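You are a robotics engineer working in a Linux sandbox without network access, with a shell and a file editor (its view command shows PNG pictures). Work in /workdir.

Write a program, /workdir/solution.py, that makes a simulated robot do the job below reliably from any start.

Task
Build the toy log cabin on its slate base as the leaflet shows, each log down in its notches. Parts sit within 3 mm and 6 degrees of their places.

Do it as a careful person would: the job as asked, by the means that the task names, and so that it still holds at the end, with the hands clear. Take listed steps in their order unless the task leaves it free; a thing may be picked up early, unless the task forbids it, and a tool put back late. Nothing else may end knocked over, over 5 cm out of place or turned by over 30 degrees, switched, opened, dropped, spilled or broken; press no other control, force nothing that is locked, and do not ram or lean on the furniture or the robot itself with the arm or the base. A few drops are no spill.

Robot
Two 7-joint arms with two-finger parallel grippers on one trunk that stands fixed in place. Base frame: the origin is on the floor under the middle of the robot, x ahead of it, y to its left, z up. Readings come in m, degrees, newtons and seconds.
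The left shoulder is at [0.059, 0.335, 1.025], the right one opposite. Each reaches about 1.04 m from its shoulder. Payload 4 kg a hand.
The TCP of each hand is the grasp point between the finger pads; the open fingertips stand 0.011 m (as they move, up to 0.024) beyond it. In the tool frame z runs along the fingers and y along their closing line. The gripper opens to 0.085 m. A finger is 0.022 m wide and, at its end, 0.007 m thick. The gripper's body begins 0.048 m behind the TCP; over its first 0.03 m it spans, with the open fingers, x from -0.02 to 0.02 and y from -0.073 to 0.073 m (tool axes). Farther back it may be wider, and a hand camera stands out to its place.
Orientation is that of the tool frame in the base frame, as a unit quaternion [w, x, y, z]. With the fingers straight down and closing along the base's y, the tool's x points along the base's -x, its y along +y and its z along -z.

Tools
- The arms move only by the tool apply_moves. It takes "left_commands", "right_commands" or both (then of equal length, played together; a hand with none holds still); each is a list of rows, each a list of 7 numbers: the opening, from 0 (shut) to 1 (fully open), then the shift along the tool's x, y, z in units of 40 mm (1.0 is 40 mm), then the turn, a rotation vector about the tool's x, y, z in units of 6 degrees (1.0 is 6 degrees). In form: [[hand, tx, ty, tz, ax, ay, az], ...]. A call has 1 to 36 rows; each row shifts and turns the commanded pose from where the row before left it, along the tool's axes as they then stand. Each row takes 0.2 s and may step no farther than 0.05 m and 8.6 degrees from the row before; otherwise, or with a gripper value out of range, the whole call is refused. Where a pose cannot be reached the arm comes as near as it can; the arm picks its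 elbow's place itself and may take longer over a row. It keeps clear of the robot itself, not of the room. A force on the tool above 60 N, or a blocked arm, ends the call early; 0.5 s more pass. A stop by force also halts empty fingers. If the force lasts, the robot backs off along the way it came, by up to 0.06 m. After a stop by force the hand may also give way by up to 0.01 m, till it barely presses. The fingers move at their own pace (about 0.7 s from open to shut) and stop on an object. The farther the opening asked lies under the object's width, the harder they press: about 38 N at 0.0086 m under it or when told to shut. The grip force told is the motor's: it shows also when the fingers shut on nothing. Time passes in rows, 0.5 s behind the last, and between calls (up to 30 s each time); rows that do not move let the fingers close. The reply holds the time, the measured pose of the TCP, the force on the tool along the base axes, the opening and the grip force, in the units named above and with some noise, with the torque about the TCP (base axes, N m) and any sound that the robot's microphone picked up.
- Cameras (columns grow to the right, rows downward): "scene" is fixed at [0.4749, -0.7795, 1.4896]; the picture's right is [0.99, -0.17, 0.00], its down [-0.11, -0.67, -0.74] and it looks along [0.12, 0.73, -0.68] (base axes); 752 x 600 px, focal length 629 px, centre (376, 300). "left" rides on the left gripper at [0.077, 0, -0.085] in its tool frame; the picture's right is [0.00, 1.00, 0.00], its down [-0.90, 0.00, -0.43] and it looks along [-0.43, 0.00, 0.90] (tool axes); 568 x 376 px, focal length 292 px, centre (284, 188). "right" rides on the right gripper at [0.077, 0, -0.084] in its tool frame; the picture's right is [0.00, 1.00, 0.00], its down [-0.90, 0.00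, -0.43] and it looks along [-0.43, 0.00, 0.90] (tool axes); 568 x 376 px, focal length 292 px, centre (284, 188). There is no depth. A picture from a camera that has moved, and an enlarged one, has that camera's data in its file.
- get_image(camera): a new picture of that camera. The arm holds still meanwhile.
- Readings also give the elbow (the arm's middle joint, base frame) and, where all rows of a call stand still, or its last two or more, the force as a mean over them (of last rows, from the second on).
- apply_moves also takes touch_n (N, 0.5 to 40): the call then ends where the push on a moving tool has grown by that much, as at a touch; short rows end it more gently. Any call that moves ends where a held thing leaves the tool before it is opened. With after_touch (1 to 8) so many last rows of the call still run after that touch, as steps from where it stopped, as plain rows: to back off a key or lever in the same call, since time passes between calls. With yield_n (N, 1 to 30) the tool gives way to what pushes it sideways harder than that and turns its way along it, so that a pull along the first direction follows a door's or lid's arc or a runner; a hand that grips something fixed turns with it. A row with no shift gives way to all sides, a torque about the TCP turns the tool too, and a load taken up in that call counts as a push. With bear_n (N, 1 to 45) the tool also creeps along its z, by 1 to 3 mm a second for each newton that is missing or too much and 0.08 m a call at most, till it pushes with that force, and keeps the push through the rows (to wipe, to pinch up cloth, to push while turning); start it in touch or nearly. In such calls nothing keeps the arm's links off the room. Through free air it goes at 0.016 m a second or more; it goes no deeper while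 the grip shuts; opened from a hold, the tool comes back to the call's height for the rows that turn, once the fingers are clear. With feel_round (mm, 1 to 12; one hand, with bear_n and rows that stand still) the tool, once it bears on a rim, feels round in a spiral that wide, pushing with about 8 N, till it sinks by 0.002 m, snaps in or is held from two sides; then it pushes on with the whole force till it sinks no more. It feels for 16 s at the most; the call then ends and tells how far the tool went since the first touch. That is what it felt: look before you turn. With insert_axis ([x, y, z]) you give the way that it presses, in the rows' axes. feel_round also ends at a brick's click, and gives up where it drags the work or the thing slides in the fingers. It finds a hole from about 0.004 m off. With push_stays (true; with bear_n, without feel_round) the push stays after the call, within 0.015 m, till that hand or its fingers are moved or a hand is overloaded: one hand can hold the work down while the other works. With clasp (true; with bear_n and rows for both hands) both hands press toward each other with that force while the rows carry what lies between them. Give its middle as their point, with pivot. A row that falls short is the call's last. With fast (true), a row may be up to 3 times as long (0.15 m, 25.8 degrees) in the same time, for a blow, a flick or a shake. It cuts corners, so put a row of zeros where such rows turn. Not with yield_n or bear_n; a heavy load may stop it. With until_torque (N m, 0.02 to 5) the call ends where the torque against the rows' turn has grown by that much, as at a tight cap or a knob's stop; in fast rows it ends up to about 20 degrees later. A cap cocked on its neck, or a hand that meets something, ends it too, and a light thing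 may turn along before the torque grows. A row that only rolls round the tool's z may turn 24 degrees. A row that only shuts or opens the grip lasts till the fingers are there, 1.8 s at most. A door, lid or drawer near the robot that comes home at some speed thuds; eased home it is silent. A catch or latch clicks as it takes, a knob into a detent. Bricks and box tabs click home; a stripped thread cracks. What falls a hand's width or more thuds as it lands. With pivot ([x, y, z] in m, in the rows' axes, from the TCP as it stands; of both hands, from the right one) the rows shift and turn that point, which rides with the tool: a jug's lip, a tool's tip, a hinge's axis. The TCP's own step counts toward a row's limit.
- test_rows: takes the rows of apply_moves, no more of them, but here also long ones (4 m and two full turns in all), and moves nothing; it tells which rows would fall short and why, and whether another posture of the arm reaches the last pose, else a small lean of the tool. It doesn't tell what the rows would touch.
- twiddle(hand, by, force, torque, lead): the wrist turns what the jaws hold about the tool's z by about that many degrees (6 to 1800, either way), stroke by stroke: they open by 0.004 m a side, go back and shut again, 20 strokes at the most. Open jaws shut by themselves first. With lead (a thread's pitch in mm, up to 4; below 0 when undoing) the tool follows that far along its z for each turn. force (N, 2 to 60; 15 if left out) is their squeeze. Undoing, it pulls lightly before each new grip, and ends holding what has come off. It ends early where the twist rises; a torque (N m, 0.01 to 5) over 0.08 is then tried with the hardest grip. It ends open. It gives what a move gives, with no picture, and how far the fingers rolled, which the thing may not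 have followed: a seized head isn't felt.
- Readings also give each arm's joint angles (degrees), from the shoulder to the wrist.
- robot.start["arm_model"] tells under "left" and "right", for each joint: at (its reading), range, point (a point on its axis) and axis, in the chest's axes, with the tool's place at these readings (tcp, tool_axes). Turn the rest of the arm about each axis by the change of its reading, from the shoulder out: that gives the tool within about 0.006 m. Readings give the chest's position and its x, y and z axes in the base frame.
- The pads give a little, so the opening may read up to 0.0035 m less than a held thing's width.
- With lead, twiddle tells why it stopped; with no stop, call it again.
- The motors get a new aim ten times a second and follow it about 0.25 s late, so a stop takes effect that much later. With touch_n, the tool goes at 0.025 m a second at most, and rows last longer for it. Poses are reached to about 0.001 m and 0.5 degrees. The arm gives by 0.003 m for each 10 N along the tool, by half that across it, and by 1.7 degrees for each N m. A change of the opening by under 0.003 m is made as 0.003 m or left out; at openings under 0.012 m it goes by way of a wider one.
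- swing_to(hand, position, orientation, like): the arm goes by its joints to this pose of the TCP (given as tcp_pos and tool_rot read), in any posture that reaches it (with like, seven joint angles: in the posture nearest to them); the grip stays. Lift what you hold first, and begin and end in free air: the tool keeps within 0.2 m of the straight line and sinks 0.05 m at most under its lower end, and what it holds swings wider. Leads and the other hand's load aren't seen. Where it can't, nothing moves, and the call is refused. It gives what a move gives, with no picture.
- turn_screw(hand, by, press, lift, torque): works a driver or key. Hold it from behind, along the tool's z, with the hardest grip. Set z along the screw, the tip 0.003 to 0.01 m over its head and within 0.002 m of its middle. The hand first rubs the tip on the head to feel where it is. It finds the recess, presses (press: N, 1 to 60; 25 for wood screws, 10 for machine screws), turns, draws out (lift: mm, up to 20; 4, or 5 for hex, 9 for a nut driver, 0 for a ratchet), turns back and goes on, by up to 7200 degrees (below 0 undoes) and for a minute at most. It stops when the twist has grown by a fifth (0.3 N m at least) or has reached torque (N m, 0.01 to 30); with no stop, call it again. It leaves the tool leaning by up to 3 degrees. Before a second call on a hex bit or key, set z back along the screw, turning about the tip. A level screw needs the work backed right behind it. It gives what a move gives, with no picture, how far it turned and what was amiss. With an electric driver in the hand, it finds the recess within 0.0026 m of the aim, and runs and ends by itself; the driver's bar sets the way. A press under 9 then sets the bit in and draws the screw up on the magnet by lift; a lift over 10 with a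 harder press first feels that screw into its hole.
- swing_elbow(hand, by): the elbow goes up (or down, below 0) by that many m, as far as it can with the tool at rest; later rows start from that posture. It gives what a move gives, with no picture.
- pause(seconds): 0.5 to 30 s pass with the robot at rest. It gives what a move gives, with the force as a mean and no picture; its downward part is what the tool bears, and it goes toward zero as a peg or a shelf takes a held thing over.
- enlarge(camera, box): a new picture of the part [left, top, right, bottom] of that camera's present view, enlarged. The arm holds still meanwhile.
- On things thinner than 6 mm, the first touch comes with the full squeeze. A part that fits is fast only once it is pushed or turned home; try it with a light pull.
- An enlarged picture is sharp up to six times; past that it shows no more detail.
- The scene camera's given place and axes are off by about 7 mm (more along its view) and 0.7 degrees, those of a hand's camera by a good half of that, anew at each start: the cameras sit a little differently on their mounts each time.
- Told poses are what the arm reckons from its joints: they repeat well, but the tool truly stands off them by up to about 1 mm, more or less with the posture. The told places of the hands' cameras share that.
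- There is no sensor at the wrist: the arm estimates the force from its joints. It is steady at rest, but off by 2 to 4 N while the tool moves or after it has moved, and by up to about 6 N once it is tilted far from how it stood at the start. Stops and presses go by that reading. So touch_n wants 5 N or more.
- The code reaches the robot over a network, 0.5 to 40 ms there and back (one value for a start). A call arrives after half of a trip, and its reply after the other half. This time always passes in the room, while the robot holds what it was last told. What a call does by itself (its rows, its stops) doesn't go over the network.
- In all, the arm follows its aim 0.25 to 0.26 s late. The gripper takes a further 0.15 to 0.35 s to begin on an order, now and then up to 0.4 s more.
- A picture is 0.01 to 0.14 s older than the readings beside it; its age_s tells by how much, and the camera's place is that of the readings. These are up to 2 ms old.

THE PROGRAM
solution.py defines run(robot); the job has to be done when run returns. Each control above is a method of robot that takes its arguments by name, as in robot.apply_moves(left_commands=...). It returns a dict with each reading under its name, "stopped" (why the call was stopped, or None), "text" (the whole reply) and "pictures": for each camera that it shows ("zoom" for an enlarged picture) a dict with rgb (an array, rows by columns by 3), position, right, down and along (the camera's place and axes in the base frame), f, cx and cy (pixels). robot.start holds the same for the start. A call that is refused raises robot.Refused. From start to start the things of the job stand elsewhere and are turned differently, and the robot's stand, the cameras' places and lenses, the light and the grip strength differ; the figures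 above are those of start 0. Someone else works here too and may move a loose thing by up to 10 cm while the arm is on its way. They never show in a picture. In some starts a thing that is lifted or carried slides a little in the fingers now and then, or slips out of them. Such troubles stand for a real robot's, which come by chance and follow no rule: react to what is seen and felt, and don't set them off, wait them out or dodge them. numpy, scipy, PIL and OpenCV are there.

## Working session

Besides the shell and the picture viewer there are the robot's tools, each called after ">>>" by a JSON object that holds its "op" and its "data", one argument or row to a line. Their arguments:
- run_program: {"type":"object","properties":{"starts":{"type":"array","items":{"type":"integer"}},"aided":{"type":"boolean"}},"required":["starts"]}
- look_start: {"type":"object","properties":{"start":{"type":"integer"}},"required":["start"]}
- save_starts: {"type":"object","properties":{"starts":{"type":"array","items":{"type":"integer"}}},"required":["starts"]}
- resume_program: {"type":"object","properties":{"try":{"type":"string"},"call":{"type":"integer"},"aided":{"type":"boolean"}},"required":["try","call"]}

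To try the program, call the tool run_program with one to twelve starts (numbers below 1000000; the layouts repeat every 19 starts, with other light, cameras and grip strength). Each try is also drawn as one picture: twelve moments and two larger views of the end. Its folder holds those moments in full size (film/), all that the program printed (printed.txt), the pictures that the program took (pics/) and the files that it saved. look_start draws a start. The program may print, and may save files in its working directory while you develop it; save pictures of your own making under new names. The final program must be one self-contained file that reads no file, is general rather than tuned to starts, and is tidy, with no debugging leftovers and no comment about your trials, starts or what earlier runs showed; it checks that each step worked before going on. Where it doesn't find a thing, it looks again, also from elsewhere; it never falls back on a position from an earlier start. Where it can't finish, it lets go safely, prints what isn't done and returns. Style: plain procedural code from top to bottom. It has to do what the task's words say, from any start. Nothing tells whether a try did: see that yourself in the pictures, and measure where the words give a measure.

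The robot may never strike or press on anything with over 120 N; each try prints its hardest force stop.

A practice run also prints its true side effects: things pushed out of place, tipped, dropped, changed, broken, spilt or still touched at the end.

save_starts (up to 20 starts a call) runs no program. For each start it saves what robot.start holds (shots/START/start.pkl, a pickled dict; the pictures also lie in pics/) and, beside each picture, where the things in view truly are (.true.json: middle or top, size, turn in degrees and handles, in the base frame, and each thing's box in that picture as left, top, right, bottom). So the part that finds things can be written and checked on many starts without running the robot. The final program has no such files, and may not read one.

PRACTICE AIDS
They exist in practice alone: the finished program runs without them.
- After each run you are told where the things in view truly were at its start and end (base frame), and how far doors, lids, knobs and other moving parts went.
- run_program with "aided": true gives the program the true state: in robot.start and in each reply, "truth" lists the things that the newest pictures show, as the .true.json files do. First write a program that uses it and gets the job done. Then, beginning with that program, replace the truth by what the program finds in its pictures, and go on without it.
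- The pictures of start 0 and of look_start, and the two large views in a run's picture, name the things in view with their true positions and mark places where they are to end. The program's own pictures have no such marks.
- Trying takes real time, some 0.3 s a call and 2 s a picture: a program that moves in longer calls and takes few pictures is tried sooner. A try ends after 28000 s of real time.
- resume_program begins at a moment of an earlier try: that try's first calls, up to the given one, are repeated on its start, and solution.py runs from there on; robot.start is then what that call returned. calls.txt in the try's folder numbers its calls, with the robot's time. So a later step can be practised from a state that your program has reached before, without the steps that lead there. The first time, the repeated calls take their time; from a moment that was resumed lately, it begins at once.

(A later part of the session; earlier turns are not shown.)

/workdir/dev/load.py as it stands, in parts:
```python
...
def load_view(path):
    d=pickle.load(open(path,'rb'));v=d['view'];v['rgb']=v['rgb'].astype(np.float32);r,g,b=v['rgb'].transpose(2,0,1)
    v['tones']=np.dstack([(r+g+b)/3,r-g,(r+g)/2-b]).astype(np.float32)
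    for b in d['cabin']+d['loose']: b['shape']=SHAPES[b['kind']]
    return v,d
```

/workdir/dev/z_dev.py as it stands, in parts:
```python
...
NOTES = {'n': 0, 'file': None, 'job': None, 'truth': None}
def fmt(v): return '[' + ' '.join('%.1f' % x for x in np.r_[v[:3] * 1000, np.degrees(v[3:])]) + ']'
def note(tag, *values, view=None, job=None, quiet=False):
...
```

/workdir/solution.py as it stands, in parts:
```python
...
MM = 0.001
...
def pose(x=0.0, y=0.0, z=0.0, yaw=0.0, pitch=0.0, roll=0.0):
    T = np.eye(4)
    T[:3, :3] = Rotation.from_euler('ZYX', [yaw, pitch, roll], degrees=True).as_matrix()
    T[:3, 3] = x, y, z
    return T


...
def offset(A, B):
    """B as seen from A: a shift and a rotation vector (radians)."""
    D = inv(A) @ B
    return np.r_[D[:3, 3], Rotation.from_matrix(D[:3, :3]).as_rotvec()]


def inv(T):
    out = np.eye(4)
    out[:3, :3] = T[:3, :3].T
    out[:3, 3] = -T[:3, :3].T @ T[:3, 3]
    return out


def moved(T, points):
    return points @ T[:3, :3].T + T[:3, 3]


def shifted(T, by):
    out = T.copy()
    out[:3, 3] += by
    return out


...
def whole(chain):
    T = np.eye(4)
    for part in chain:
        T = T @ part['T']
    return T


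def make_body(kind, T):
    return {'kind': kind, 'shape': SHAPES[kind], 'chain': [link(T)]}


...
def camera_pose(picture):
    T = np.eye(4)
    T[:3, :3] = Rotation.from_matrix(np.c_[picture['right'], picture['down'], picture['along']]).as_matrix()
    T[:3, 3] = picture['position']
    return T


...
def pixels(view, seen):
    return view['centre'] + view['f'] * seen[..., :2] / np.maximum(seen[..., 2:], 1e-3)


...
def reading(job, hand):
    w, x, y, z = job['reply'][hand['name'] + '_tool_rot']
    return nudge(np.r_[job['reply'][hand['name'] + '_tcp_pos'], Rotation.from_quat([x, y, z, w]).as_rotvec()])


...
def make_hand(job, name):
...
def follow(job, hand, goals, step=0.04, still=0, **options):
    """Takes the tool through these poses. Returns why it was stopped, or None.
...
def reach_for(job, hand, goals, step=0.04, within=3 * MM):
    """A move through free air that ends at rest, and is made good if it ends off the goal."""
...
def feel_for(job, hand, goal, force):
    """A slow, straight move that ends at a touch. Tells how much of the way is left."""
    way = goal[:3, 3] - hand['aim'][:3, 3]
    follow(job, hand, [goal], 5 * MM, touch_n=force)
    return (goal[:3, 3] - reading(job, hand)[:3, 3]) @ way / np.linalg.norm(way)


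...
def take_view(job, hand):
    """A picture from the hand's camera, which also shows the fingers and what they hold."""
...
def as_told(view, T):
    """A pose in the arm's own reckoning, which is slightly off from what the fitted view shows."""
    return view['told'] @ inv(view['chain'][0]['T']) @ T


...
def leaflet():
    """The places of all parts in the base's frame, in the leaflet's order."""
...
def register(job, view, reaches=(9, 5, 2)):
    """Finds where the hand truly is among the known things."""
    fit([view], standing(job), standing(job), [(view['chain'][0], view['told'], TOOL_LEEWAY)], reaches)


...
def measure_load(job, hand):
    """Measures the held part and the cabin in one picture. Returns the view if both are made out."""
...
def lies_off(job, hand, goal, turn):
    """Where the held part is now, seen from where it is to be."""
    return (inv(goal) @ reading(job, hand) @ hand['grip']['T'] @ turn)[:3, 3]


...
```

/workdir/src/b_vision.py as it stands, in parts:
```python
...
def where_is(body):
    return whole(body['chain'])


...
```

```bash
cd /workdir && for s in 0 3; do echo == $s; grep -v '~' runs/012_start$s/notes.txt | awk '/PLAN left gable/{f=1} f' | grep -v -E 'slide|press' | cut -c1-150; done
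```

```text
== 0
 491 PLAN left gable right 3.6 [5.3 6.  6. ] [ 0.73 -0.16  0.79 29.88  2.71  5.19] [  0.71   0.13   0.86  29.51  -5.37 -10.32] 
 496 short [-3.1 1.4 1.0 -0.2 0.2 -0.1] [14.7, -1.2, 32.7, 113.2, -5.3, 53.5, 20.6] 
 502 pre 0.95 tool [-0.7 -0.4 0.4 -0.0 -0.0 -0.0] part [0.1 -0.1 -0.3 0.0 0.0 0.0] #39
 507 grip 0.026 [-1.7, -0.8, 0.0] [0.0 -0.6 0.8 -0.4 0.0 0.0] 
 511 load 1 0.94 0.94 tool [-1.8 0.5 -0.2 0.1 0.3 -0.0] grip [-0.3 0.1 -0.6 -0.1 0.0 0.0] #40
 514 ready [ 0.1 -0.8 10.1] [42.2, 68.9, -8.4, 27.7, 34.8, 69.0, -63.6] 
 515 touch [ 0.7 -0.5 -0.3] [0.2, -1.5, 1.5] 
 516 centre [-0.  -0.4 -0.4] [0.9, -2.0, 2.0] 
 520 seat left gable [0.6 0.1 0.1 0.1 0.1 -0.7] 
 520 confirm 0.89 #41
 520 PLAN right gable right 0.9 [6. 6. 6.] [ 0.79 -0.21  0.79 10.   -0.15 -0.84] [  0.7   -0.     0.87   9.84  -1.79 -10.32] 
 525 pre 0.95 tool [-0.8 -1.1 0.4 -0.2 0.1 -0.0] part [0.2 -0.0 -0.3 -0.0 -0.0 0.0] #42
 530 grip 0.026 [-0.8, -2.7, -1.3] [0.2 -0.1 -0.6 -0.3 0.2 -0.1] 
 533 load 1 0.95 0.87 tool [-1.4 0.4 0.2 0.2 0.1 0.1] grip [-1.0 0.3 -1.4 0.2 0.1 0.2] #43
 535 ready [-0.1 -0.2  9.6] [24.9, 62.6, -18.8, 36.5, 24.5, 76.2, -48.2] 
 536 touch [ 0.3  0.2 -0.5] [-1.1, 0.3, 1.9] 
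 538 centre [ 0.6 -0.3 -0.5] [-0.3, -0.4, 1.9] 
 542 seat right gable [1.6 -0.4 0.2 0.2 -0.5 -0.2] 
 542 confirm 0.87 #44
 542 PLAN stone chimney right 1.9 [6. 6. 6.] [ 0.61 -0.4   0.88  1.84  9.83 79.37] [  0.69  -0.05   0.9    9.84  -1.79 -10.32] 
 547 pre 0.93 tool [0.4 0.4 0.3 -0.0 0.0 0.0] part [0.1 -0.1 -0.4 -0.0 0.0 0.1] #45
 552 grip 0.026 [0.4, -1.0, -1.0] [-0.2 -0.5 0.5 0.1 -0.2 0.1] 
 557 load 1 0.85 0.85 tool [-1.4 0.2 0.4 0.1 0.2 -0.0] grip [0.2 -0.7 -1.6 -0.0 -0.0 -0.3] #46
 562 ready [-0.3  0.2 10.7] [19.7, 55.6, -20.3, 46.4, 24.1, 73.3, -46.2] 
 563 touch [-0.2  0.1  6.3] [-1.2, -1.3, 0.1] 
 571 centre [-0.1 -2.  -0.1] [-1.7, -0.2, -0.2] 
 575 seat stone chimney [0.3 -0.5 0.0 0.3 -0.2 0.6] 
 575 confirm 0.93 #47
 575 PLAN back roof right 9.9 [6. 6. 6.] [ 0.85 -0.34  0.77 49.3  -8.33 -9.59] [  0.74   0.06   0.89  21.64  -3.94 -10.32] 
 580 pre 0.89 tool [-1.0 -0.8 -0.3 0.0 -0.0 -0.0] part [-0.0 0.0 0.0 0.0 0.0 -0.0] #48
 586 grip 0.012 [0.7, -1.6, 2.0] [0.4 0.1 0.5 -0.3 -0.0 -0.1] 
 591 load 1 0.84 1.00 tool [-1.0 0.2 -0.3 0.0 -0.1 0.0] grip [0.9 -0.2 -0.8 0.5 0.3 -0.0] #49
 592 ready [-0.2 -0.3 10.2] [34.8, 68.3, 0.1, 20.9, 15.6, 75.4, -46.6] 
 594 touch [ 0.1 -0.3  0.1] [1.2, -1.5, 2.2] 
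 595 centre [-0.9  0.3 -0. ] [0.7, -1.1, 2.7] 
 599 seat back roof [1.0 1.7 0.5 -0.2 -0.7 0.4] 
 599 confirm 0.85 #50
 599 PLAN front roof right 1.8 [6. 6. 6.] [ 0.69 -0.35  0.77 14.98 -0.77 -2.95] [  0.66   0.07   0.88  42.3   -7.7  -10.32] 
 604 pre 0.89 tool [-0.4 -0.8 0.0 -0.1 0.0 0.0] part [-0.0 -0.0 0.0 -0.0 -0.0 0.0] #51
 610 grip 0.012 [-1.5, -0.8, -0.8] [1.1 0.4 0.8 0.1 0.1 0.0] 
 615 load 1 0.83 0.00 tool [-1.5 0.3 -0.1 -0.1 0.2 -0.1] grip [0.3 -0.0 -0.1 0.1 0.3 0.1] #52
 655 survey {} 0.7402 
 655 PLAN front roof right 2.0 [6. 6. 6.] [ 0.63 -0.16  0.77  2.57 14.78 80.12] [  0.66   0.07   0.88  42.32  -7.63 -10.22] 
 666 pre 0.94 tool [0.3 -0.2 -0.4 -0.0 0.0 0.1] part [0.0 -0.0 -0.0 -0.0 0.0 -0.0] #53
 671 grip 0.012 [1.6, -1.4, -0.8] [-0.4 -0.2 0.1 -0.1 -0.2 -0.1] 
 678 load 1 0.82 1.00 tool [-1.4 0.2 -0.1 0.0 0.3 -0.2] grip [-0.4 0.1 -0.2 -0.2 -0.3 0.2] #54
 682 ready [-0.4 -0.1 10.6] [62.5, 52.8, 28.5, 73.4, 22.8, 35.8, -75.4] 
 683 touch [-0.9  0.2 -0.1] [-0.9, -0.8, 3.7] 
 684 centre [ 0.4 -0.8 -0.2] [-1.1, -1.9, 5.0] 
 688 seat front roof [-0.3 -0.6 -0.8 -0.0 0.4 0.4] 
 688 confirm 0.93 #55
 694 END cpu 55 
== 3
 391 PLAN left gable right 2.4 [6. 6. 6.] [ 0.79 -0.14  0.79 19.99 -0.62 -1.77] [ 0.69  0.12  0.86 19.87  2.27  6.53] 
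 400 pre 0.97 tool [-0.7 -0.3 -0.2 -0.0 0.1 -0.1] part [-0.1 -0.1 -0.0 0.0 -0.0 0.1] #37
 406 grip 0.0261 [-2.6, 0.3, 1.8] [0.2 0.5 -0.5 -0.1 -0.0 0.2] 
 409 load 1 0.93 0.86 tool [-0.5 0.7 -0.5 0.2 0.0 -0.0] grip [0.3 -0.0 0.1 0.0 -0.3 -0.1] #38
 411 ready [ 0.1 -0.2 10. ] [33.7, 65.2, -25.9, 35.3, 38.0, 68.2, -45.8] 
 412 touch [0.2 0.2 6.3] [-1.3, -1.4, 1.7] 
 421 centre [ 0.6 -0.8  0.5] [-0.7, -0.8, 2.1] 
 425 seat left gable [0.6 0.8 0.2 0.1 -0.3 0.1] 
 425 confirm 0.91 #39
 425 PLAN right gable right 0.9 [6. 6. 6.] [  0.81  -0.21   0.79  19.5   -4.43 -12.8 ] [ 0.7  -0.01  0.86 19.87  2.27  6.53] 
 429 pre 0.95 tool [-0.6 -0.4 -0.4 -0.0 0.1 -0.1] part [0.2 0.0 -0.2 0.0 0.0 0.1] #40
 435 grip 0.0261 [-0.9, -0.1, -0.1] [0.5 0.2 -0.0 0.0 0.2 -0.1] 
 438 load 1 0.89 0.88 tool [-0.2 0.1 0.1 0.2 0.0 -0.0] grip [-0.6 0.0 0.1 0.4 0.7 0.0] #41
 440 ready [ 0.8  0.3 10.3] [19.1, 54.8, -26.2, 59.3, 36.8, 54.9, -43.1] 
 441 touch [0.8 0.2 4.1] [-0.4, 0.4, 0.3] 
 446 centre [-0.3 -0.2 -0.4] [-1.3, 1.3, 1.8] 
 450 seat right gable [-1.4 0.4 -0.2 0.1 -0.1 0.3] 
 450 confirm 0.93 #42
 450 PLAN stone chimney right 2.3 [6. 6. 6.] [  0.62  -0.45   0.88  -5.08   8.61 120.53] [ 0.71 -0.05  0.9   9.94  1.14  6.53] 
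 456 pre 0.96 tool [0.6 1.0 0.2 0.0 0.1 0.0] part [0.0 -0.0 -0.1 0.0 0.0 0.1] #43
 461 grip 0.0261 [0.6, -0.6, -0.9] [-0.2 0.0 0.2 -0.1 -0.1 -0.1] 
 467 load 1 0.90 0.92 tool [-0.3 0.0 0.3 0.1 -0.0 -0.0] grip [-0.6 -0.3 -0.7 0.2 0.1 -0.1] #44
 471 ready [0.4 0.6 9.9] [15.4, 58.8, -29.6, 42.2, 30.3, 74.8, -29.2] 
 472 touch [ 0.1  0.9 -0.6] [-1.1, 0.1, 0.6] 
 473 centre [-0.2  0.  -0.6] [0.3, 0.0, 1.8] 
 478 seat stone chimney [-0.4 -1.1 0.1 -0.1 -0.0 0.2] 
 478 confirm 0.88 #45
 478 PLAN back roof right 5.6 [6. 6. 6.] [ 0.88 -0.35  0.77 49.99  1.11  1.27] [ 0.73  0.06  0.89 21.86  2.5   6.53] 
 483 pre 0.94 tool [0.2 -0.0 -0.1 0.1 -0.0 -0.1] part [-0.0 0.0 0.0 -0.0 -0.0 -0.0] #46
 488 grip 0.012 [-0.7, 0.5, 2.7] [1.6 -0.3 0.2 -0.1 0.0 -0.0] 
 493 load 1 0.87 0.98 tool [-0.4 0.3 -0.1 0.0 -0.1 0.0] grip [-0.2 0.0 -0.6 -0.1 -0.6 0.0] #47
 494 ready [ 0.2 -0.2  9.7] [28.7, 62.9, -20.5, 35.7, 31.6, 65.6, -38.4] 
 496 touch [ 0.2 -0.3  0.5] [-0.3, 1.9, 2.4] 
 497 centre [-0.7 -0.3  0.4] [-1.2, 1.9, 4.0] 
 501 seat back roof [-0.4 -0.1 0.0 0.3 -0.3 -0.6] 
 501 confirm 0.86 #48
 501 PLAN front roof right 1.7 [6. 6. 6.] [ 0.7  -0.38  0.77 14.99 -0.44 -1.68] [ 0.65  0.05  0.88 42.72  4.89  6.53] 
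 506 pre 0.94 tool [-0.0 -0.5 0.2 0.0 0.1 0.0] part [-0.0 -0.0 -0.0 -0.0 0.0 0.0] #49
 512 grip 0.012 [-0.6, 0.9, -0.2] [-0.1 -0.3 0.0 0.1 0.4 0.1] 
 517 load 1 0.88 0.50 tool [-0.2 -0.0 -0.3 -0.1 0.0 -0.0] grip [0.1 -0.1 -0.5 0.1 -0.3 0.0] #50
 558 survey {} 0.7399 
 558 PLAN front roof right 1.8 [6. 6. 6.] [  0.63  -0.17   0.77   1.52 -14.92 -84.17] [ 0.65  0.05  0.88 42.72  4.86  6.49] 
 568 pre 0.92 tool [-0.9 0.5 -0.5 -0.1 0.1 -0.1] part [-0.0 0.1 -0.1 0.0 -0.0 0.0] #51
 574 grip 0.012 [0.4, -1.5, 0.0] [0.1 -0.6 0.2 0.2 0.0 -0.0] 
 580 load 1 0.91 0.69 tool [-0.2 -0.1 -0.5 -0.1 0.0 -0.0] grip [-1.0 0.1 -0.4 0.1 0.4 0.1] #52
 582 ready [ 0.2 -0.1 10.4] [52.4, 43.8, 14.0, 90.3, 53.9, 19.6, -86.9] 
 583 touch [-0.4 -0.4  0.2] [-1.4, 0.6, 4.1] 
 584 centre [-1.5 -0.3  0.2] [-1.2, 0.9, 5.2] 
 588 seat front roof [0.8 -1.4 0.5 0.5 0.1 -0.5] 
 588 confirm 0.97 #53
 593 END cpu 39 
```

```bash
cd /workdir && cat dev/mont.py dev/load.py dev/util.py && python3 dev/mont.py dev/m.png 2 1.0 runs/012_start2/v045.jpg runs/012_start2/v049.jpg runs/012_start2/v052.jpg runs/012_start2/v055.jpg
```

```text
import sys
from PIL import Image
out=sys.argv[1]; cols=int(sys.argv[2]); sc=float(sys.argv[3]); fs=sys.argv[4:]
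ims=[Image.open(f).convert('RGB') for f in fs]
ims=[i.resize((int(i.width*sc),int(i.height*sc)),Image.LANCZOS) for i in ims]
w=max(i.width for i in ims);h=max(i.height for i in ims)
M=Image.new('RGB',(w*cols,h*((len(ims)+cols-1)//cols)))
for k,i in enumerate(ims): M.paste(i,(k%cols*w,k//cols*h))
M.save(out)
def note(*a,**k): pass
import glob
for f in sorted(glob.glob('src/[a-z]_*.py'))+['dev/util.py']: exec(open(f).read())
np.set_printoptions(suppress=True,linewidth=200)
def load_view(path):
    d=pickle.load(open(path,'rb'));v=d['view'];v['rgb']=v['rgb'].astype(np.float32);r,g,b=v['rgb'].transpose(2,0,1)
    v['tones']=np.dstack([(r+g+b)/3,r-g,(r+g)/2-b]).astype(np.float32)
    for b in d['cabin']+d['loose']: b['shape']=SHAPES[b['kind']]
    return v,d
import json, glob, sys, pickle, time
from PIL import Image
def load_pic(path):
    path = path[:-4] if path.endswith('.png') else path
    p = json.load(open(path + '.json'))
    for k in ('position', 'right', 'down', 'along'): p[k] = np.array(p[k])
    p['rgb'] = np.array(Image.open(path + '.png').convert('RGB'))
    return p
def overlay(pic, view, bodies, wanted=None, k=2, gamma=0.7):
    im = (255 * (np.asarray(pic['rgb']) / 255) ** gamma).astype(np.uint8)
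    im = cv2.resize(im, None, fx=k, fy=k, interpolation=cv2.INTER_CUBIC)
    m = scan(outline(view, bodies, wanted if wanted is not None else bodies + view['riders']), 3)
    ok = (m['peak'] * (np.abs(m['peak_at']) < 1.2)).max(1, initial=0) > 0.3
    for a, o in zip(m['at'], ok):
        cv2.circle(im, tuple(int(v) for v in ((a + 0.5) * k - 0.5) * 16), 18, (0, 255, 0) if o else (255, 0, 255), -1, cv2.LINE_AA, 4)
    return im
def montage(ims, cols, path='dev/m.png'):
    h = max(i.shape[0] for i in ims); w = max(i.shape[1] for i in ims)
    M = np.zeros((h * ((len(ims) + cols - 1) // cols), w * cols, 3), np.uint8)
    for n, i in enumerate(ims): M[n // cols * h:n // cols * h + i.shape[0], n % cols * w:n % cols * w + i.shape[1]] = i
    Image.fromarray(M).save(path)
def fmt(v): return '[' + ' '.join('%.2f' % x for x in np.r_[v[:3] * 1000, np.degrees(v[3:])]) + ']'
def ortho(pic, view, T, xs, ys, k=6, grid=10):
    # plane z=0 of pose T, extents in mm, k px per mm
    X, Y = np.meshgrid(np.arange(xs[0], xs[1], 1 / k), np.arange(ys[1], ys[0], -1 / k))
    P = np.stack([X, Y, 0 * X], -1) * MM
    uv = pixels(view, moved(inv(whole(view['chain'])) @ T, P)).astype(np.float32)
    im = cv2.remap((255 * (np.asarray(pic['rgb']) / 255) ** 0.7).astype(np.uint8), uv, None, cv2.INTER_CUBIC)
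    o = im.copy()
    for x in range(-(-xs[0] // grid) * grid, xs[1], grid):
        cv2.line(o, (int((x - xs[0]) * k), 0), (int((x - xs[0]) * k), im.shape[0]), (255, 255, 0), 1); cv2.putText(im, str(x), (int((x - xs[0]) * k) + 2, 12), 0, 0.4, (255, 255, 255)); cv2.putText(o, str(x), (int((x - xs[0]) * k) + 2, 12), 0, 0.4, (255, 255, 255))
    for y in range(-(-ys[0] // grid) * grid, ys[1], grid):
        cv2.line(o, (0, int((ys[1] - y) * k)), (im.shape[1], int((ys[1] - y) * k)), (255, 255, 0), 1); cv2.putText(im, str(y), (0, int((ys[1] - y) * k) - 2), 0, 0.4, (255, 255, 255)); cv2.putText(o, str(y), (0, int((ys[1] - y) * k) - 2), 0, 0.4, (255, 255, 255))
    return cv2.addWeighted(im, 0.7, o, 0.3, 0)
```

View /workdir/dev/m.png

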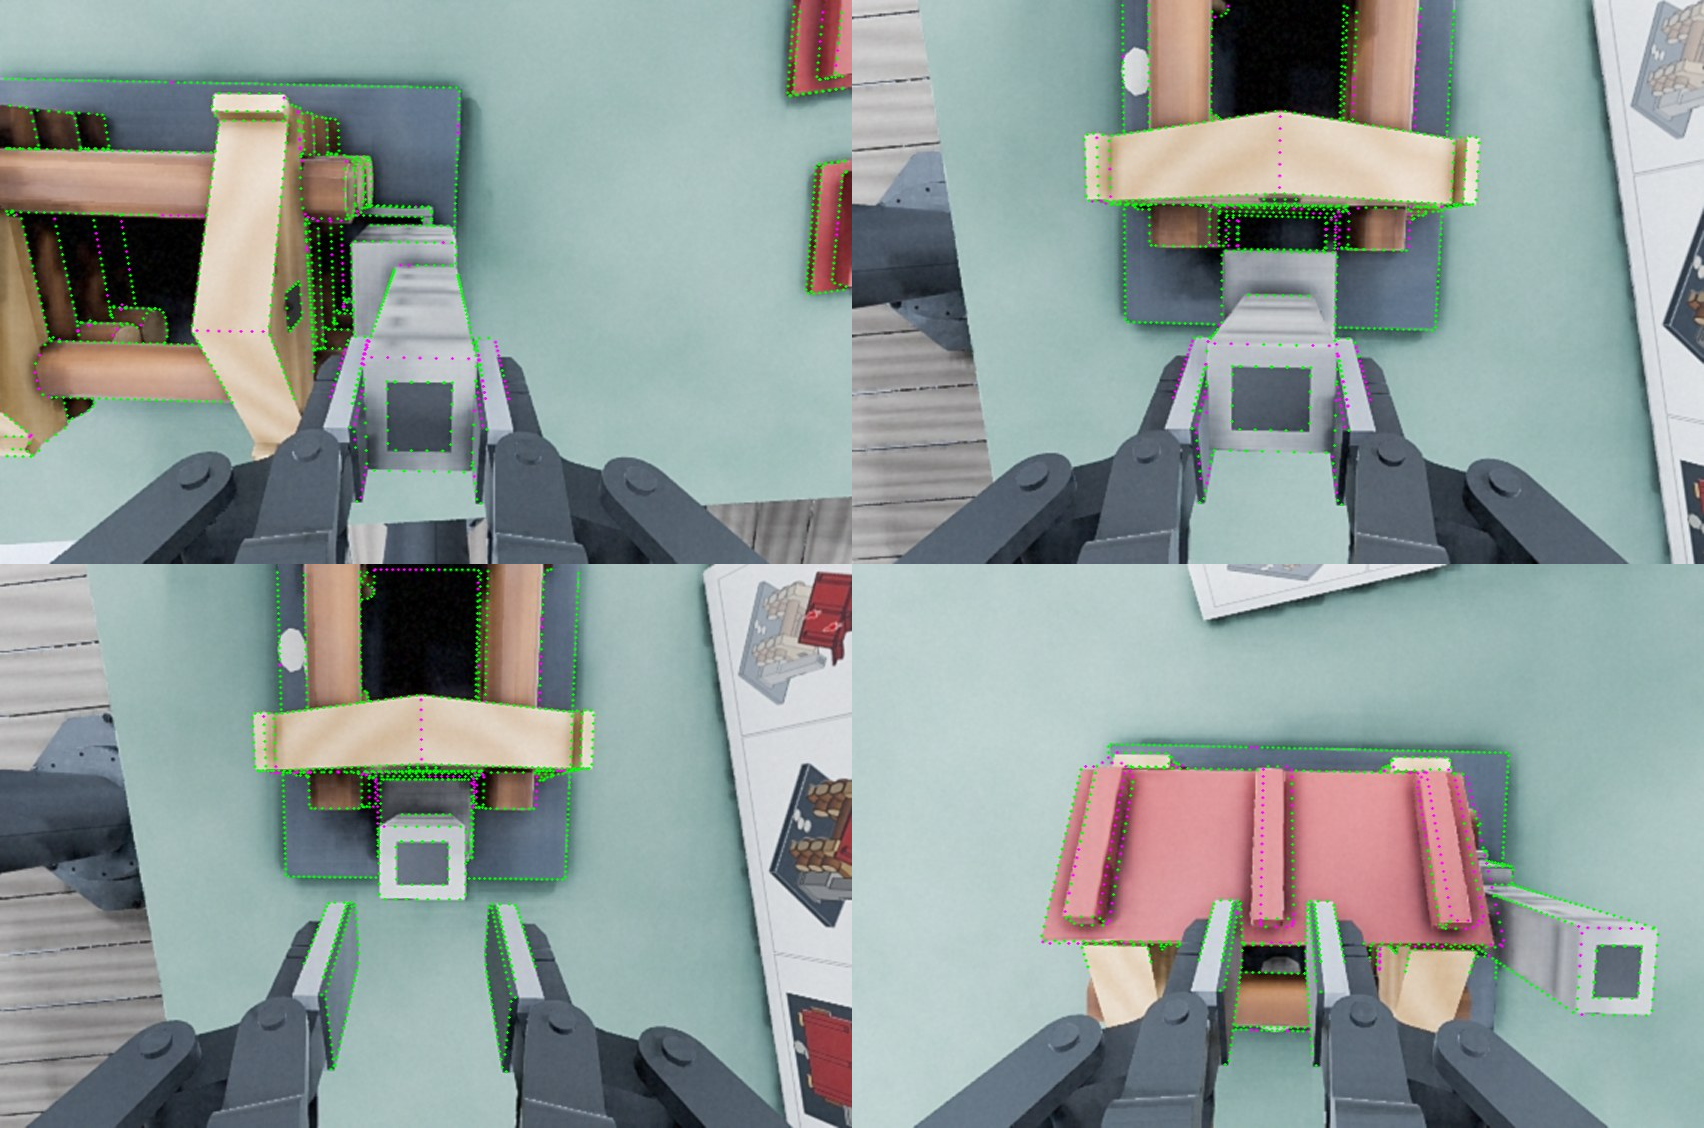

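```bash
cd /workdir && cat > dev/t20.py <<'E'
exec(open('dev/load.py').read())
v,d=load_view('runs/012_start2/v045.pkl')
for t in d['truth'][:20]:
    print({k:v_ for k,v_ in t.items() if k not in('box',)})
print(where_is(d['cabin'][0]).round(4))
E
python3 dev/t20.py | cut -c1-260; grep -n -m3 . runs/012_start2/calls.txt
```

```text
{'name': 'slate base', 'centre': [0.709, 0.046, 0.754], 'size': [0.26, 0.19, 0.028], 'yaw': -96.0, 'tilt': 0, 'foot_top_z': [0.74, 0.768]}
{'name': 'long log', 'centre': [0.664, 0.067, 0.816], 'size': [0.194, 0.027, 0.024], 'yaw': 84.0, 'tilt': 0, 'foot_top_z': [0.804, 0.827]}
{'name': 'stub log', 'centre': [0.673, 0.131, 0.768], 'size': [0.064, 0.027, 0.024], 'yaw': -96.0, 'tilt': 0, 'foot_top_z': [0.756, 0.78]}
{'name': 'stub log', 'centre': [0.672, 0.131, 0.792], 'size': [0.064, 0.027, 0.024], 'yaw': -96.0, 'tilt': 0, 'foot_top_z': [0.78, 0.803]}
{'name': 'short log', 'centre': [0.717, 0.128, 0.804], 'size': [0.154, 0.027, 0.024], 'yaw': -6.0, 'tilt': 0, 'foot_top_z': [0.792, 0.816]}
{'name': 'short log', 'centre': [0.717, 0.127, 0.78], 'size': [0.154, 0.027, 0.024], 'yaw': -6.0, 'tilt': 0, 'foot_top_z': [0.768, 0.792]}
{'name': 'long log', 'centre': [0.754, 0.058, 0.816], 'size': [0.194, 0.027, 0.024], 'yaw': -97.0, 'tilt': 0, 'foot_top_z': [0.804, 0.827]}
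{'name': 'stub log', 'centre': [0.658, 0.003, 0.792], 'size': [0.064, 0.027, 0.024], 'yaw': -96.0, 'tilt': 0, 'foot_top_z': [0.78, 0.803]}
{'name': 'stub log', 'centre': [0.659, 0.002, 0.768], 'size': [0.064, 0.027, 0.024], 'yaw': -96.0, 'tilt': 0, 'foot_top_z': [0.756, 0.78]}
{'name': 'short log', 'centre': [0.702, -0.002, 0.804], 'size': [0.154, 0.027, 0.024], 'yaw': -6.0, 'tilt': 0, 'foot_top_z': [0.792, 0.816]}
{'name': 'short log', 'centre': [0.703, -0.003, 0.78], 'size': [0.154, 0.027, 0.024], 'yaw': 174.0, 'tilt': 0, 'foot_top_z': [0.768, 0.792]}
{'name': 'long log', 'centre': [0.755, 0.058, 0.792], 'size': [0.194, 0.027, 0.024], 'yaw': -96.0, 'tilt': 0, 'foot_top_z': [0.78, 0.803]}
{'name': 'long log', 'centre': [0.755, 0.057, 0.768], 'size': [0.194, 0.027, 0.024], 'yaw': -96.0, 'tilt': 0, 'foot_top_z': [0.756, 0.78]}
{'name': 'gable', 'centre': [0.716, 0.128, 0.844], 'size': [0.16, 0.026, 0.057], 'yaw': -6.0, 'tilt': 0, 'foot_top_z': [0.816, 0.873]}
{'name': 'gable', 'centre': [0.703, -0.002, 0.844], 'size': [0.16, 0.026, 0.057], 'yaw': -5.0, 'tilt': 0, 'foot_top_z': [0.816, 0.873]}
{'name': 'chimney', 'centre': [0.696, -0.058, 0.85], 'size': [0.045, 0.05, 0.142], 'yaw': -96.0, 'tilt': 0, 'foot_top_z': [0.779, 0.921]}
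[[-0.1064  0.9943  0.      0.7096]
 [-0.9943 -0.1064  0.      0.0623]
 [ 0.     -0.      1.      0.756 ]
 [ 0.      0.      0.      1.    ]]
1:1 6.6 s apply_moves
2:2 13.3 s apply_moves
3:3 16.6 s apply_moves
```

```bash
cd /workdir && awk '$2>490 && $2<503' runs/012_start2/calls.txt; cat > dev/mkexp.py <<'E'
# usage: mkexp.py start viewpkl body.py   -> solution.py with a rebuilt state
import sys, base64, zlib
exec(open('dev/load.py').read())
start=pickle.load(open('shots/%s/start.pkl'%sys.argv[1],'rb'))
v,d=load_view(sys.argv[2])
job={'reply':start,'cabin':d['cabin'],'loose':d['loose'],'floor':0.74,'free out to':0.82}
job['hands']=[make_hand(job,n) for n in('left','right')]
R=job['hands'][1]; R['mount']=v['chain'][1]; job['working']=R
for b in job['cabin'][1:]: b['place']=b['chain'][1]['T']
if len(v['riders'])>1:
    R['grip']=v['riders'][1]['chain'][1]; kind=sys.argv[4]; R['load']=make_body(kind,np.eye(4)); R['opening']=0.0; R['size']=float(sys.argv[5])
del job['reply']
blob=base64.b64encode(zlib.compress(pickle.dumps(job))).decode()
src=''.join(open(f).read() for f in sorted(glob.glob('src/[a-z]_*.py'))+['dev/z_dev.py'])
src+='\nimport base64,zlib\nJOB=pickle.loads(zlib.decompress(base64.b64decode(%r)))\n'%blob+open(sys.argv[3]).read()
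open('solution.py','w').write(src)
E
cat > dev/x_chim.py <<'E'
def run(robot):
    job=JOB; job['robot']=robot; job['reply']=robot.start; NOTES['job']=job
    L,R=job['hands']
    for h in (L,R): h['aim']=reading(job,h)
    slot=[s for s in leaflet() if s['kind']=='chimney'][0]
    view=measure_load(job,R)
    base=where_is(job['cabin'][0]); I=np.eye(4)
    goal=as_told(view,base@slot['T'])
    tool=goal@inv(R['grip']['T'])
    reach_for(job,R,[shifted(tool,[0,0,0.02]),shifted(tool,[0,0,0.009])],10*MM,0.6*MM)
    note('at',np.round(lies_off(job,R,goal,I)*1e3,1))
    v2=take_view(job,R); register(job,v2); note('low',fmt(offset(v2['told'],v2['chain'][0]['T'])),view=v2,job=job)
    c=pixels(v2,moved(inv(whole(v2['chain']))@base@slot['T'],np.array([[0,0.02,0.0]])))[0]
    robot.enlarge(camera='right',box=[int(c[0]-71),int(c[1]-47),int(c[0]+71),int(c[1]+47)])
    sc=robot.get_image(camera='scene')['pictures']['scene']
    s=moved(inv(camera_pose(sc))@base@slot['T'],np.array([[0,0,0.01]]))[0]; c=np.array([sc['cx'],sc['cy']])+sc['f']*s[:2]/s[2]
    robot.enlarge(camera='scene',box=[int(c[0]-50),int(c[1]-40),int(c[0]+50),int(c[1]+40)])
    for x,y in [(-0.4,y) for y in (0,0.6,1.2,1.8,-0.6,-1.2,-1.8)]+[(x,y) for x in (-1.2,0.4,1.2) for y in (0,1,-1,2)]:
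        t=shifted(tool,goal[:3,:3]@np.array([x,y,9.5])*MM)
        reach_for(job,R,[t],10*MM,0.5*MM)
        a=lies_off(job,R,goal,I)
        feel_for(job,R,shifted(R['aim'],[0,0,-0.008]),5)
        e=offset(goal,reading(job,R)@R['grip']['T'])
        note('peck',(x,y),np.round(a*1e3,1),fmt(e),job['reply']['right_contact_force'])
        follow(job,R,[shifted(R['aim'],[0,0,0.0095-e[2]])],3*MM)
    reach_for(job,R,[shifted(tool,[0,0,0.02]),goal@pose(x=0.018,z=0.024)@inv(R['grip']['T'])],10*MM,0.6*MM)
    measure_load(job,R)
E
python3 dev/mkexp.py 2 runs/012_start2/v045.pkl dev/x_chim.py chimney 0.0255; ls -la solution.py
```

```text
273 491.1 s apply_moves
274 492.8 s apply_moves
275 498.4 s apply_moves
276 498.5 s get_image
277 500.6 s apply_moves
278 501.8 s apply_moves
-rw-r--r-- 1 agent agent 117618 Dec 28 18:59 solution.py
```

>>> {"op": "resume_program", "data": {
  "try": "012_start2",
  "call": 276,
  "aided": true
}}

```text
start 2: the program ran to its end; ended at 585 s after 84 calls; force stops 0; side effects: cabin chimney is still touched; picture: runs/013_start2/film.png
truly, at the start (base frame, m): slate base middle [0.709, 0.046, 0.754], turned -96.0 degrees; long log middle [0.812, 0.434, 0.752], turned 0.0 degrees; stub log middle [0.539, 0.178, 0.752], turned -83.0 degrees; stub log middle [0.533, 0.081, 0.752], turned -94.0 degrees; short log middle [0.557, 0.318, 0.752], turned -88.0 degrees; short log middle [0.61, 0.308, 0.752], turned -93.0 degrees; long log middle [0.79, 0.353, 0.752], turned 12.0 degrees; stub log middle [0.552, -0.001, 0.752], turned -81.0 degrees; stub log middle [0.545, -0.093, 0.752], turned -82.0 degrees; short log middle [0.529, -0.254, 0.752], turned -86.0 degrees; short log middle [0.614, -0.253, 0.752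], turned -96.0 degrees; long log middle [0.756, 0.276, 0.752], turned 4.0 degrees; long log middle [0.759, 0.22, 0.752], turned -1.0 degrees; gable middle [0.791, -0.13, 0.768], turned -6.0 degrees; gable middle [0.769, -0.227, 0.768], turned 3.0 degrees; chimney middle [0.564, -0.446, 0.811], turned 9.0 degrees
truly, at the end (base frame, m): slate base middle [0.709, 0.046, 0.754], turned -96.0 degrees; long log middle [0.664, 0.067, 0.816], turned 84.0 degrees; stub log middle [0.673, 0.131, 0.768], turned -96.0 degrees; stub log middle [0.672, 0.131, 0.792], turned -96.0 degrees; short log middle [0.717, 0.128, 0.804], turned -6.0 degrees; short log middle [0.717, 0.127, 0.78], turned -6.0 degrees; long log middle [0.754, 0.058, 0.816], turned -97.0 degrees; stub log middle [0.658, 0.003, 0.792], turned -96.0 degrees; stub log middle [0.659, 0.002, 0.768], turned -96.0 degrees; short log middle [0.702, -0.002, 0.804], turned -6.0 degrees; short log middle [0.703, -0.003, 0.78], turned 174.0 degrees; long log middle [0.755, 0.058, 0.792], turned -96.0 degrees; long log middle [0.755, 0.057, 0.768], turned -96.0 degrees; gable middle [0.716, 0.128, 0.844], turned -6.0 degrees; gable middle [0.703, -0.002, 0.844], turned -5.0 degrees; chimney middle [0.696, -0.057, 0.853], turned -96.0 degrees
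```

```bash
cd /workdir; grep -v '~' runs/013_start2/notes.txt | cut -c1-150; ls runs/013_start2/pics | tail; python3 dev/mont.py dev/m.png 2 1.0 runs/013_start2/pics/*zoom*.png
```

```text
 498 load 1 0.89 0.87 tool [0.8 0.6 -0.1 0.1 -0.2 0.0] grip [-0.0 0.0 0.0 0.0 0.0 0.1] #1
 501 at [0.5 0.2 9. ] 
 501 low [0.7 0.5 -0.2 0.1 -0.2 0.0] #2
 506 peck (-0.4, 0) [-0.8  0.3  9.2] [-0.0 0.7 1.5 0.1 -0.3 -0.3] [1.3, 0.0, 1.9] 
 511 peck (-0.4, 0.6) [-0.5  0.4  9.7] [0.1 0.9 1.5 0.1 -0.2 -0.3] [-0.1, 0.9, 1.9] 
 516 peck (-0.4, 1.2) [-0.2  0.8  9.8] [-0.1 0.6 2.3 0.1 -0.2 -0.3] [-0.4, 0.1, 1.7] 
 522 peck (-0.4, 1.8) [0.2 2.3 9.5] [-0.3 2.0 6.2 0.1 -0.0 -0.3] [-0.2, 0.2, 2.4] 
 525 peck (-0.4, -0.6) [-0.5 -0.6  9.2] [-0.7 -0.3 6.2 0.1 -0.0 -0.3] [0.1, 0.5, 2.8] 
 528 peck (-0.4, -1.2) [-0.3 -0.7  9.3] [-0.9 -1.0 6.3 0.1 -0.0 -0.3] [-0.3, -0.4, 2.1] 
 533 peck (-0.4, -1.8) [-0.6 -1.8  9.5] [-0.8 -1.6 6.2 0.1 -0.0 -0.3] [-0.6, 1.3, 2.5] 
 538 peck (-1.2, 0) [-0.5 -0.1  9.9] [-0.7 -0.1 6.1 0.1 -0.2 -0.3] [0.6, 0.5, 1.7] 
 544 peck (-1.2, 1) [-0.7  1.5  9.2] [-0.9 1.3 6.1 0.1 -0.2 -0.3] [-0.1, 0.9, 2.8] 
 547 peck (-1.2, -1) [-0.6 -0.5  9.7] [-0.7 -0.7 5.9 0.1 -0.2 -0.3] [0.2, 1.2, 1.5] 
 551 peck (-1.2, 2) [-0.5  2.5  9.5] [0.2 2.7 2.5 0.2 -0.4 -0.3] [-0.7, -0.2, 1.1] 
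 556 peck (0.4, 0) [-0.1  0.3  9.6] [-0.3 0.6 5.8 0.1 -0.0 -0.3] [-0.4, 0.3, 1.2] 
 561 peck (0.4, 1) [0.2 1.5 9.4] [0.3 1.2 5.4 -0.0 -0.1 -0.3] [-0.4, 1.2, 1.3] 
 564 peck (0.4, -1) [ 0.2 -0.8  9.6] [0.0 -0.3 5.6 0.1 -0.0 -0.3] [0.5, 0.9, 2.5] 
 568 peck (0.4, 2) [0.5 2.6 9.5] [0.0 2.8 1.9 0.1 -0.0 -0.3] [0.3, 0.7, 1.6] 
 572 peck (1.2, 0) [1.4 0.1 9.5] [1.0 -0.2 5.5 -0.0 -0.1 -0.3] [-1.0, 1.0, 1.2] 
 575 peck (1.2, 1) [1.4 1.1 9.1] [1.2 1.5 5.5 0.1 -0.0 -0.3] [-0.7, 0.7, 1.7] 
 580 peck (1.2, -1) [ 1.5 -0.8  9.4] [1.4 -0.6 5.3 0.1 -0.0 -0.3] [-0.1, 1.3, 3.2] 
 582 peck (1.2, 2) [1.6 2.5 9.4] [1.1 2.6 1.4 0.1 -0.0 -0.3] [0.0, 0.9, 1.6] 
 585 load 1 0.89 0.95 tool [0.8 0.6 -0.3 0.1 -0.1 0.1] grip [-0.3 -1.9 0.9 -0.9 0.1 0.1] #3
322_right.json
322_right.png
323_zoom.json
323_zoom.png
324_scene.json
324_scene.png
325_zoom.json
325_zoom.png
405_right.json
405_right.png
```

View /workdir/dev/m.png

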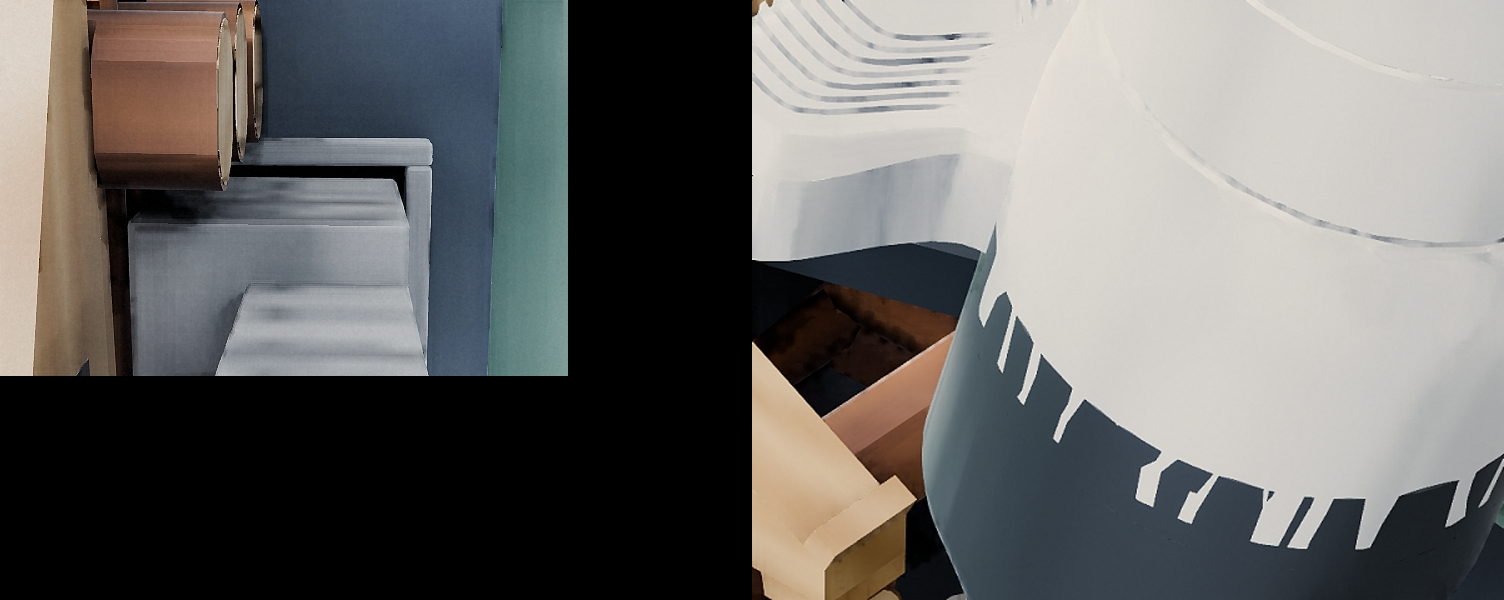

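```bash
cd /workdir && python3 dev/mont.py dev/m.png 2 1.0 runs/012_start1/v062.jpg runs/012_start1/v063.jpg runs/012_start0/v052.jpg runs/012_start0/v055.jpg; awk '$2>1006 && $2<1016' runs/012_start1/calls.txt; grep -E '^10(0[4-9]|1[0-4]) ' runs/012_start1/notes.txt | cut -c1-170;  grep -E '^ 7(2[4-9]|3[0-4]) ' runs/012_start2/notes.txt | cut -c1-170
```

```text
577 1006.3 s apply_moves
578 1007.4 s apply_moves
579 1008.6 s apply_moves
580 1009.9 s apply_moves
581 1010.6 s apply_moves
582 1012.3 s apply_moves
583 1014.0 s apply_moves
584 1014.1 s get_image
1004 load 1 0.88 1.00 tool [-0.4 -0.6 -0.3 -0.0 0.0 -0.0] grip [0.6 -0.0 -0.7 -0.3 0.3 0.0] #62
1005 ~short [0.7 0.0 0.4 0.3 0.3 0.4] [30.2, 63.3, -6.3, 32.5, 21.4, 68.3, -46.7] 
1006 ~short [0.5 0.1 0.5 0.3 0.3 0.4] [30.2, 63.3, -6.3, 32.5, 21.4, 68.3, -46.7] 
1007 ~short [-0.1 0.2 -0.6 0.3 0.3 0.4] [30.3, 63.1, -6.3, 32.9, 21.4, 68.2, -46.8] 
1007 ready [-0.4  0.  10.4] [30.3, 63.1, -6.3, 32.9, 21.4, 68.2, -46.8] 
1009 touch [-0.6  0.2  0.1] [0.1, -0.3, 2.2] 
1010 centre [-0.3  0.8 -0. ] [-0.4, 0.7, 3.6] 
1014 seat back roof [0.2 -4.4 0.6 -0.1 -0.3 -0.3] 
1014 confirm 0.92 #63
 724 load 1 0.90 0.99 tool [0.1 0.3 -0.5 0.2 -0.1 -0.0] grip [1.2 -0.0 -0.2 -0.1 -0.4 0.3] #54
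 726 ~short [-0.9 -0.6 -0.6 0.1 0.0 -0.4] [36.0, 65.2, 4.0, 27.8, 10.9, 70.5, -42.3] 
 727 ~short [-0.5 0.5 -0.0 0.1 0.0 -0.4] [36.0, 65.2, 4.0, 27.8, 10.9, 70.4, -42.2] 
 728 ~short [-0.5 0.5 0.0 0.1 0.0 -0.4] [36.0, 65.2, 4.0, 27.9, 10.9, 70.4, -42.2] 
 728 ready [-0.3 -0.5  9.6] [36.0, 65.2, 4.0, 27.9, 10.9, 70.4, -42.2] 
 729 touch [ 0.1 -0.2  0.4] [2.8, 0.3, 4.6] 
 730 centre [-0.8  0.1  0.4] [1.3, 0.5, 5.5] 
 734 seat back roof [-2.1 3.3 2.4 1.6 1.6 1.2] 
 734 confirm 0.56 #55
```

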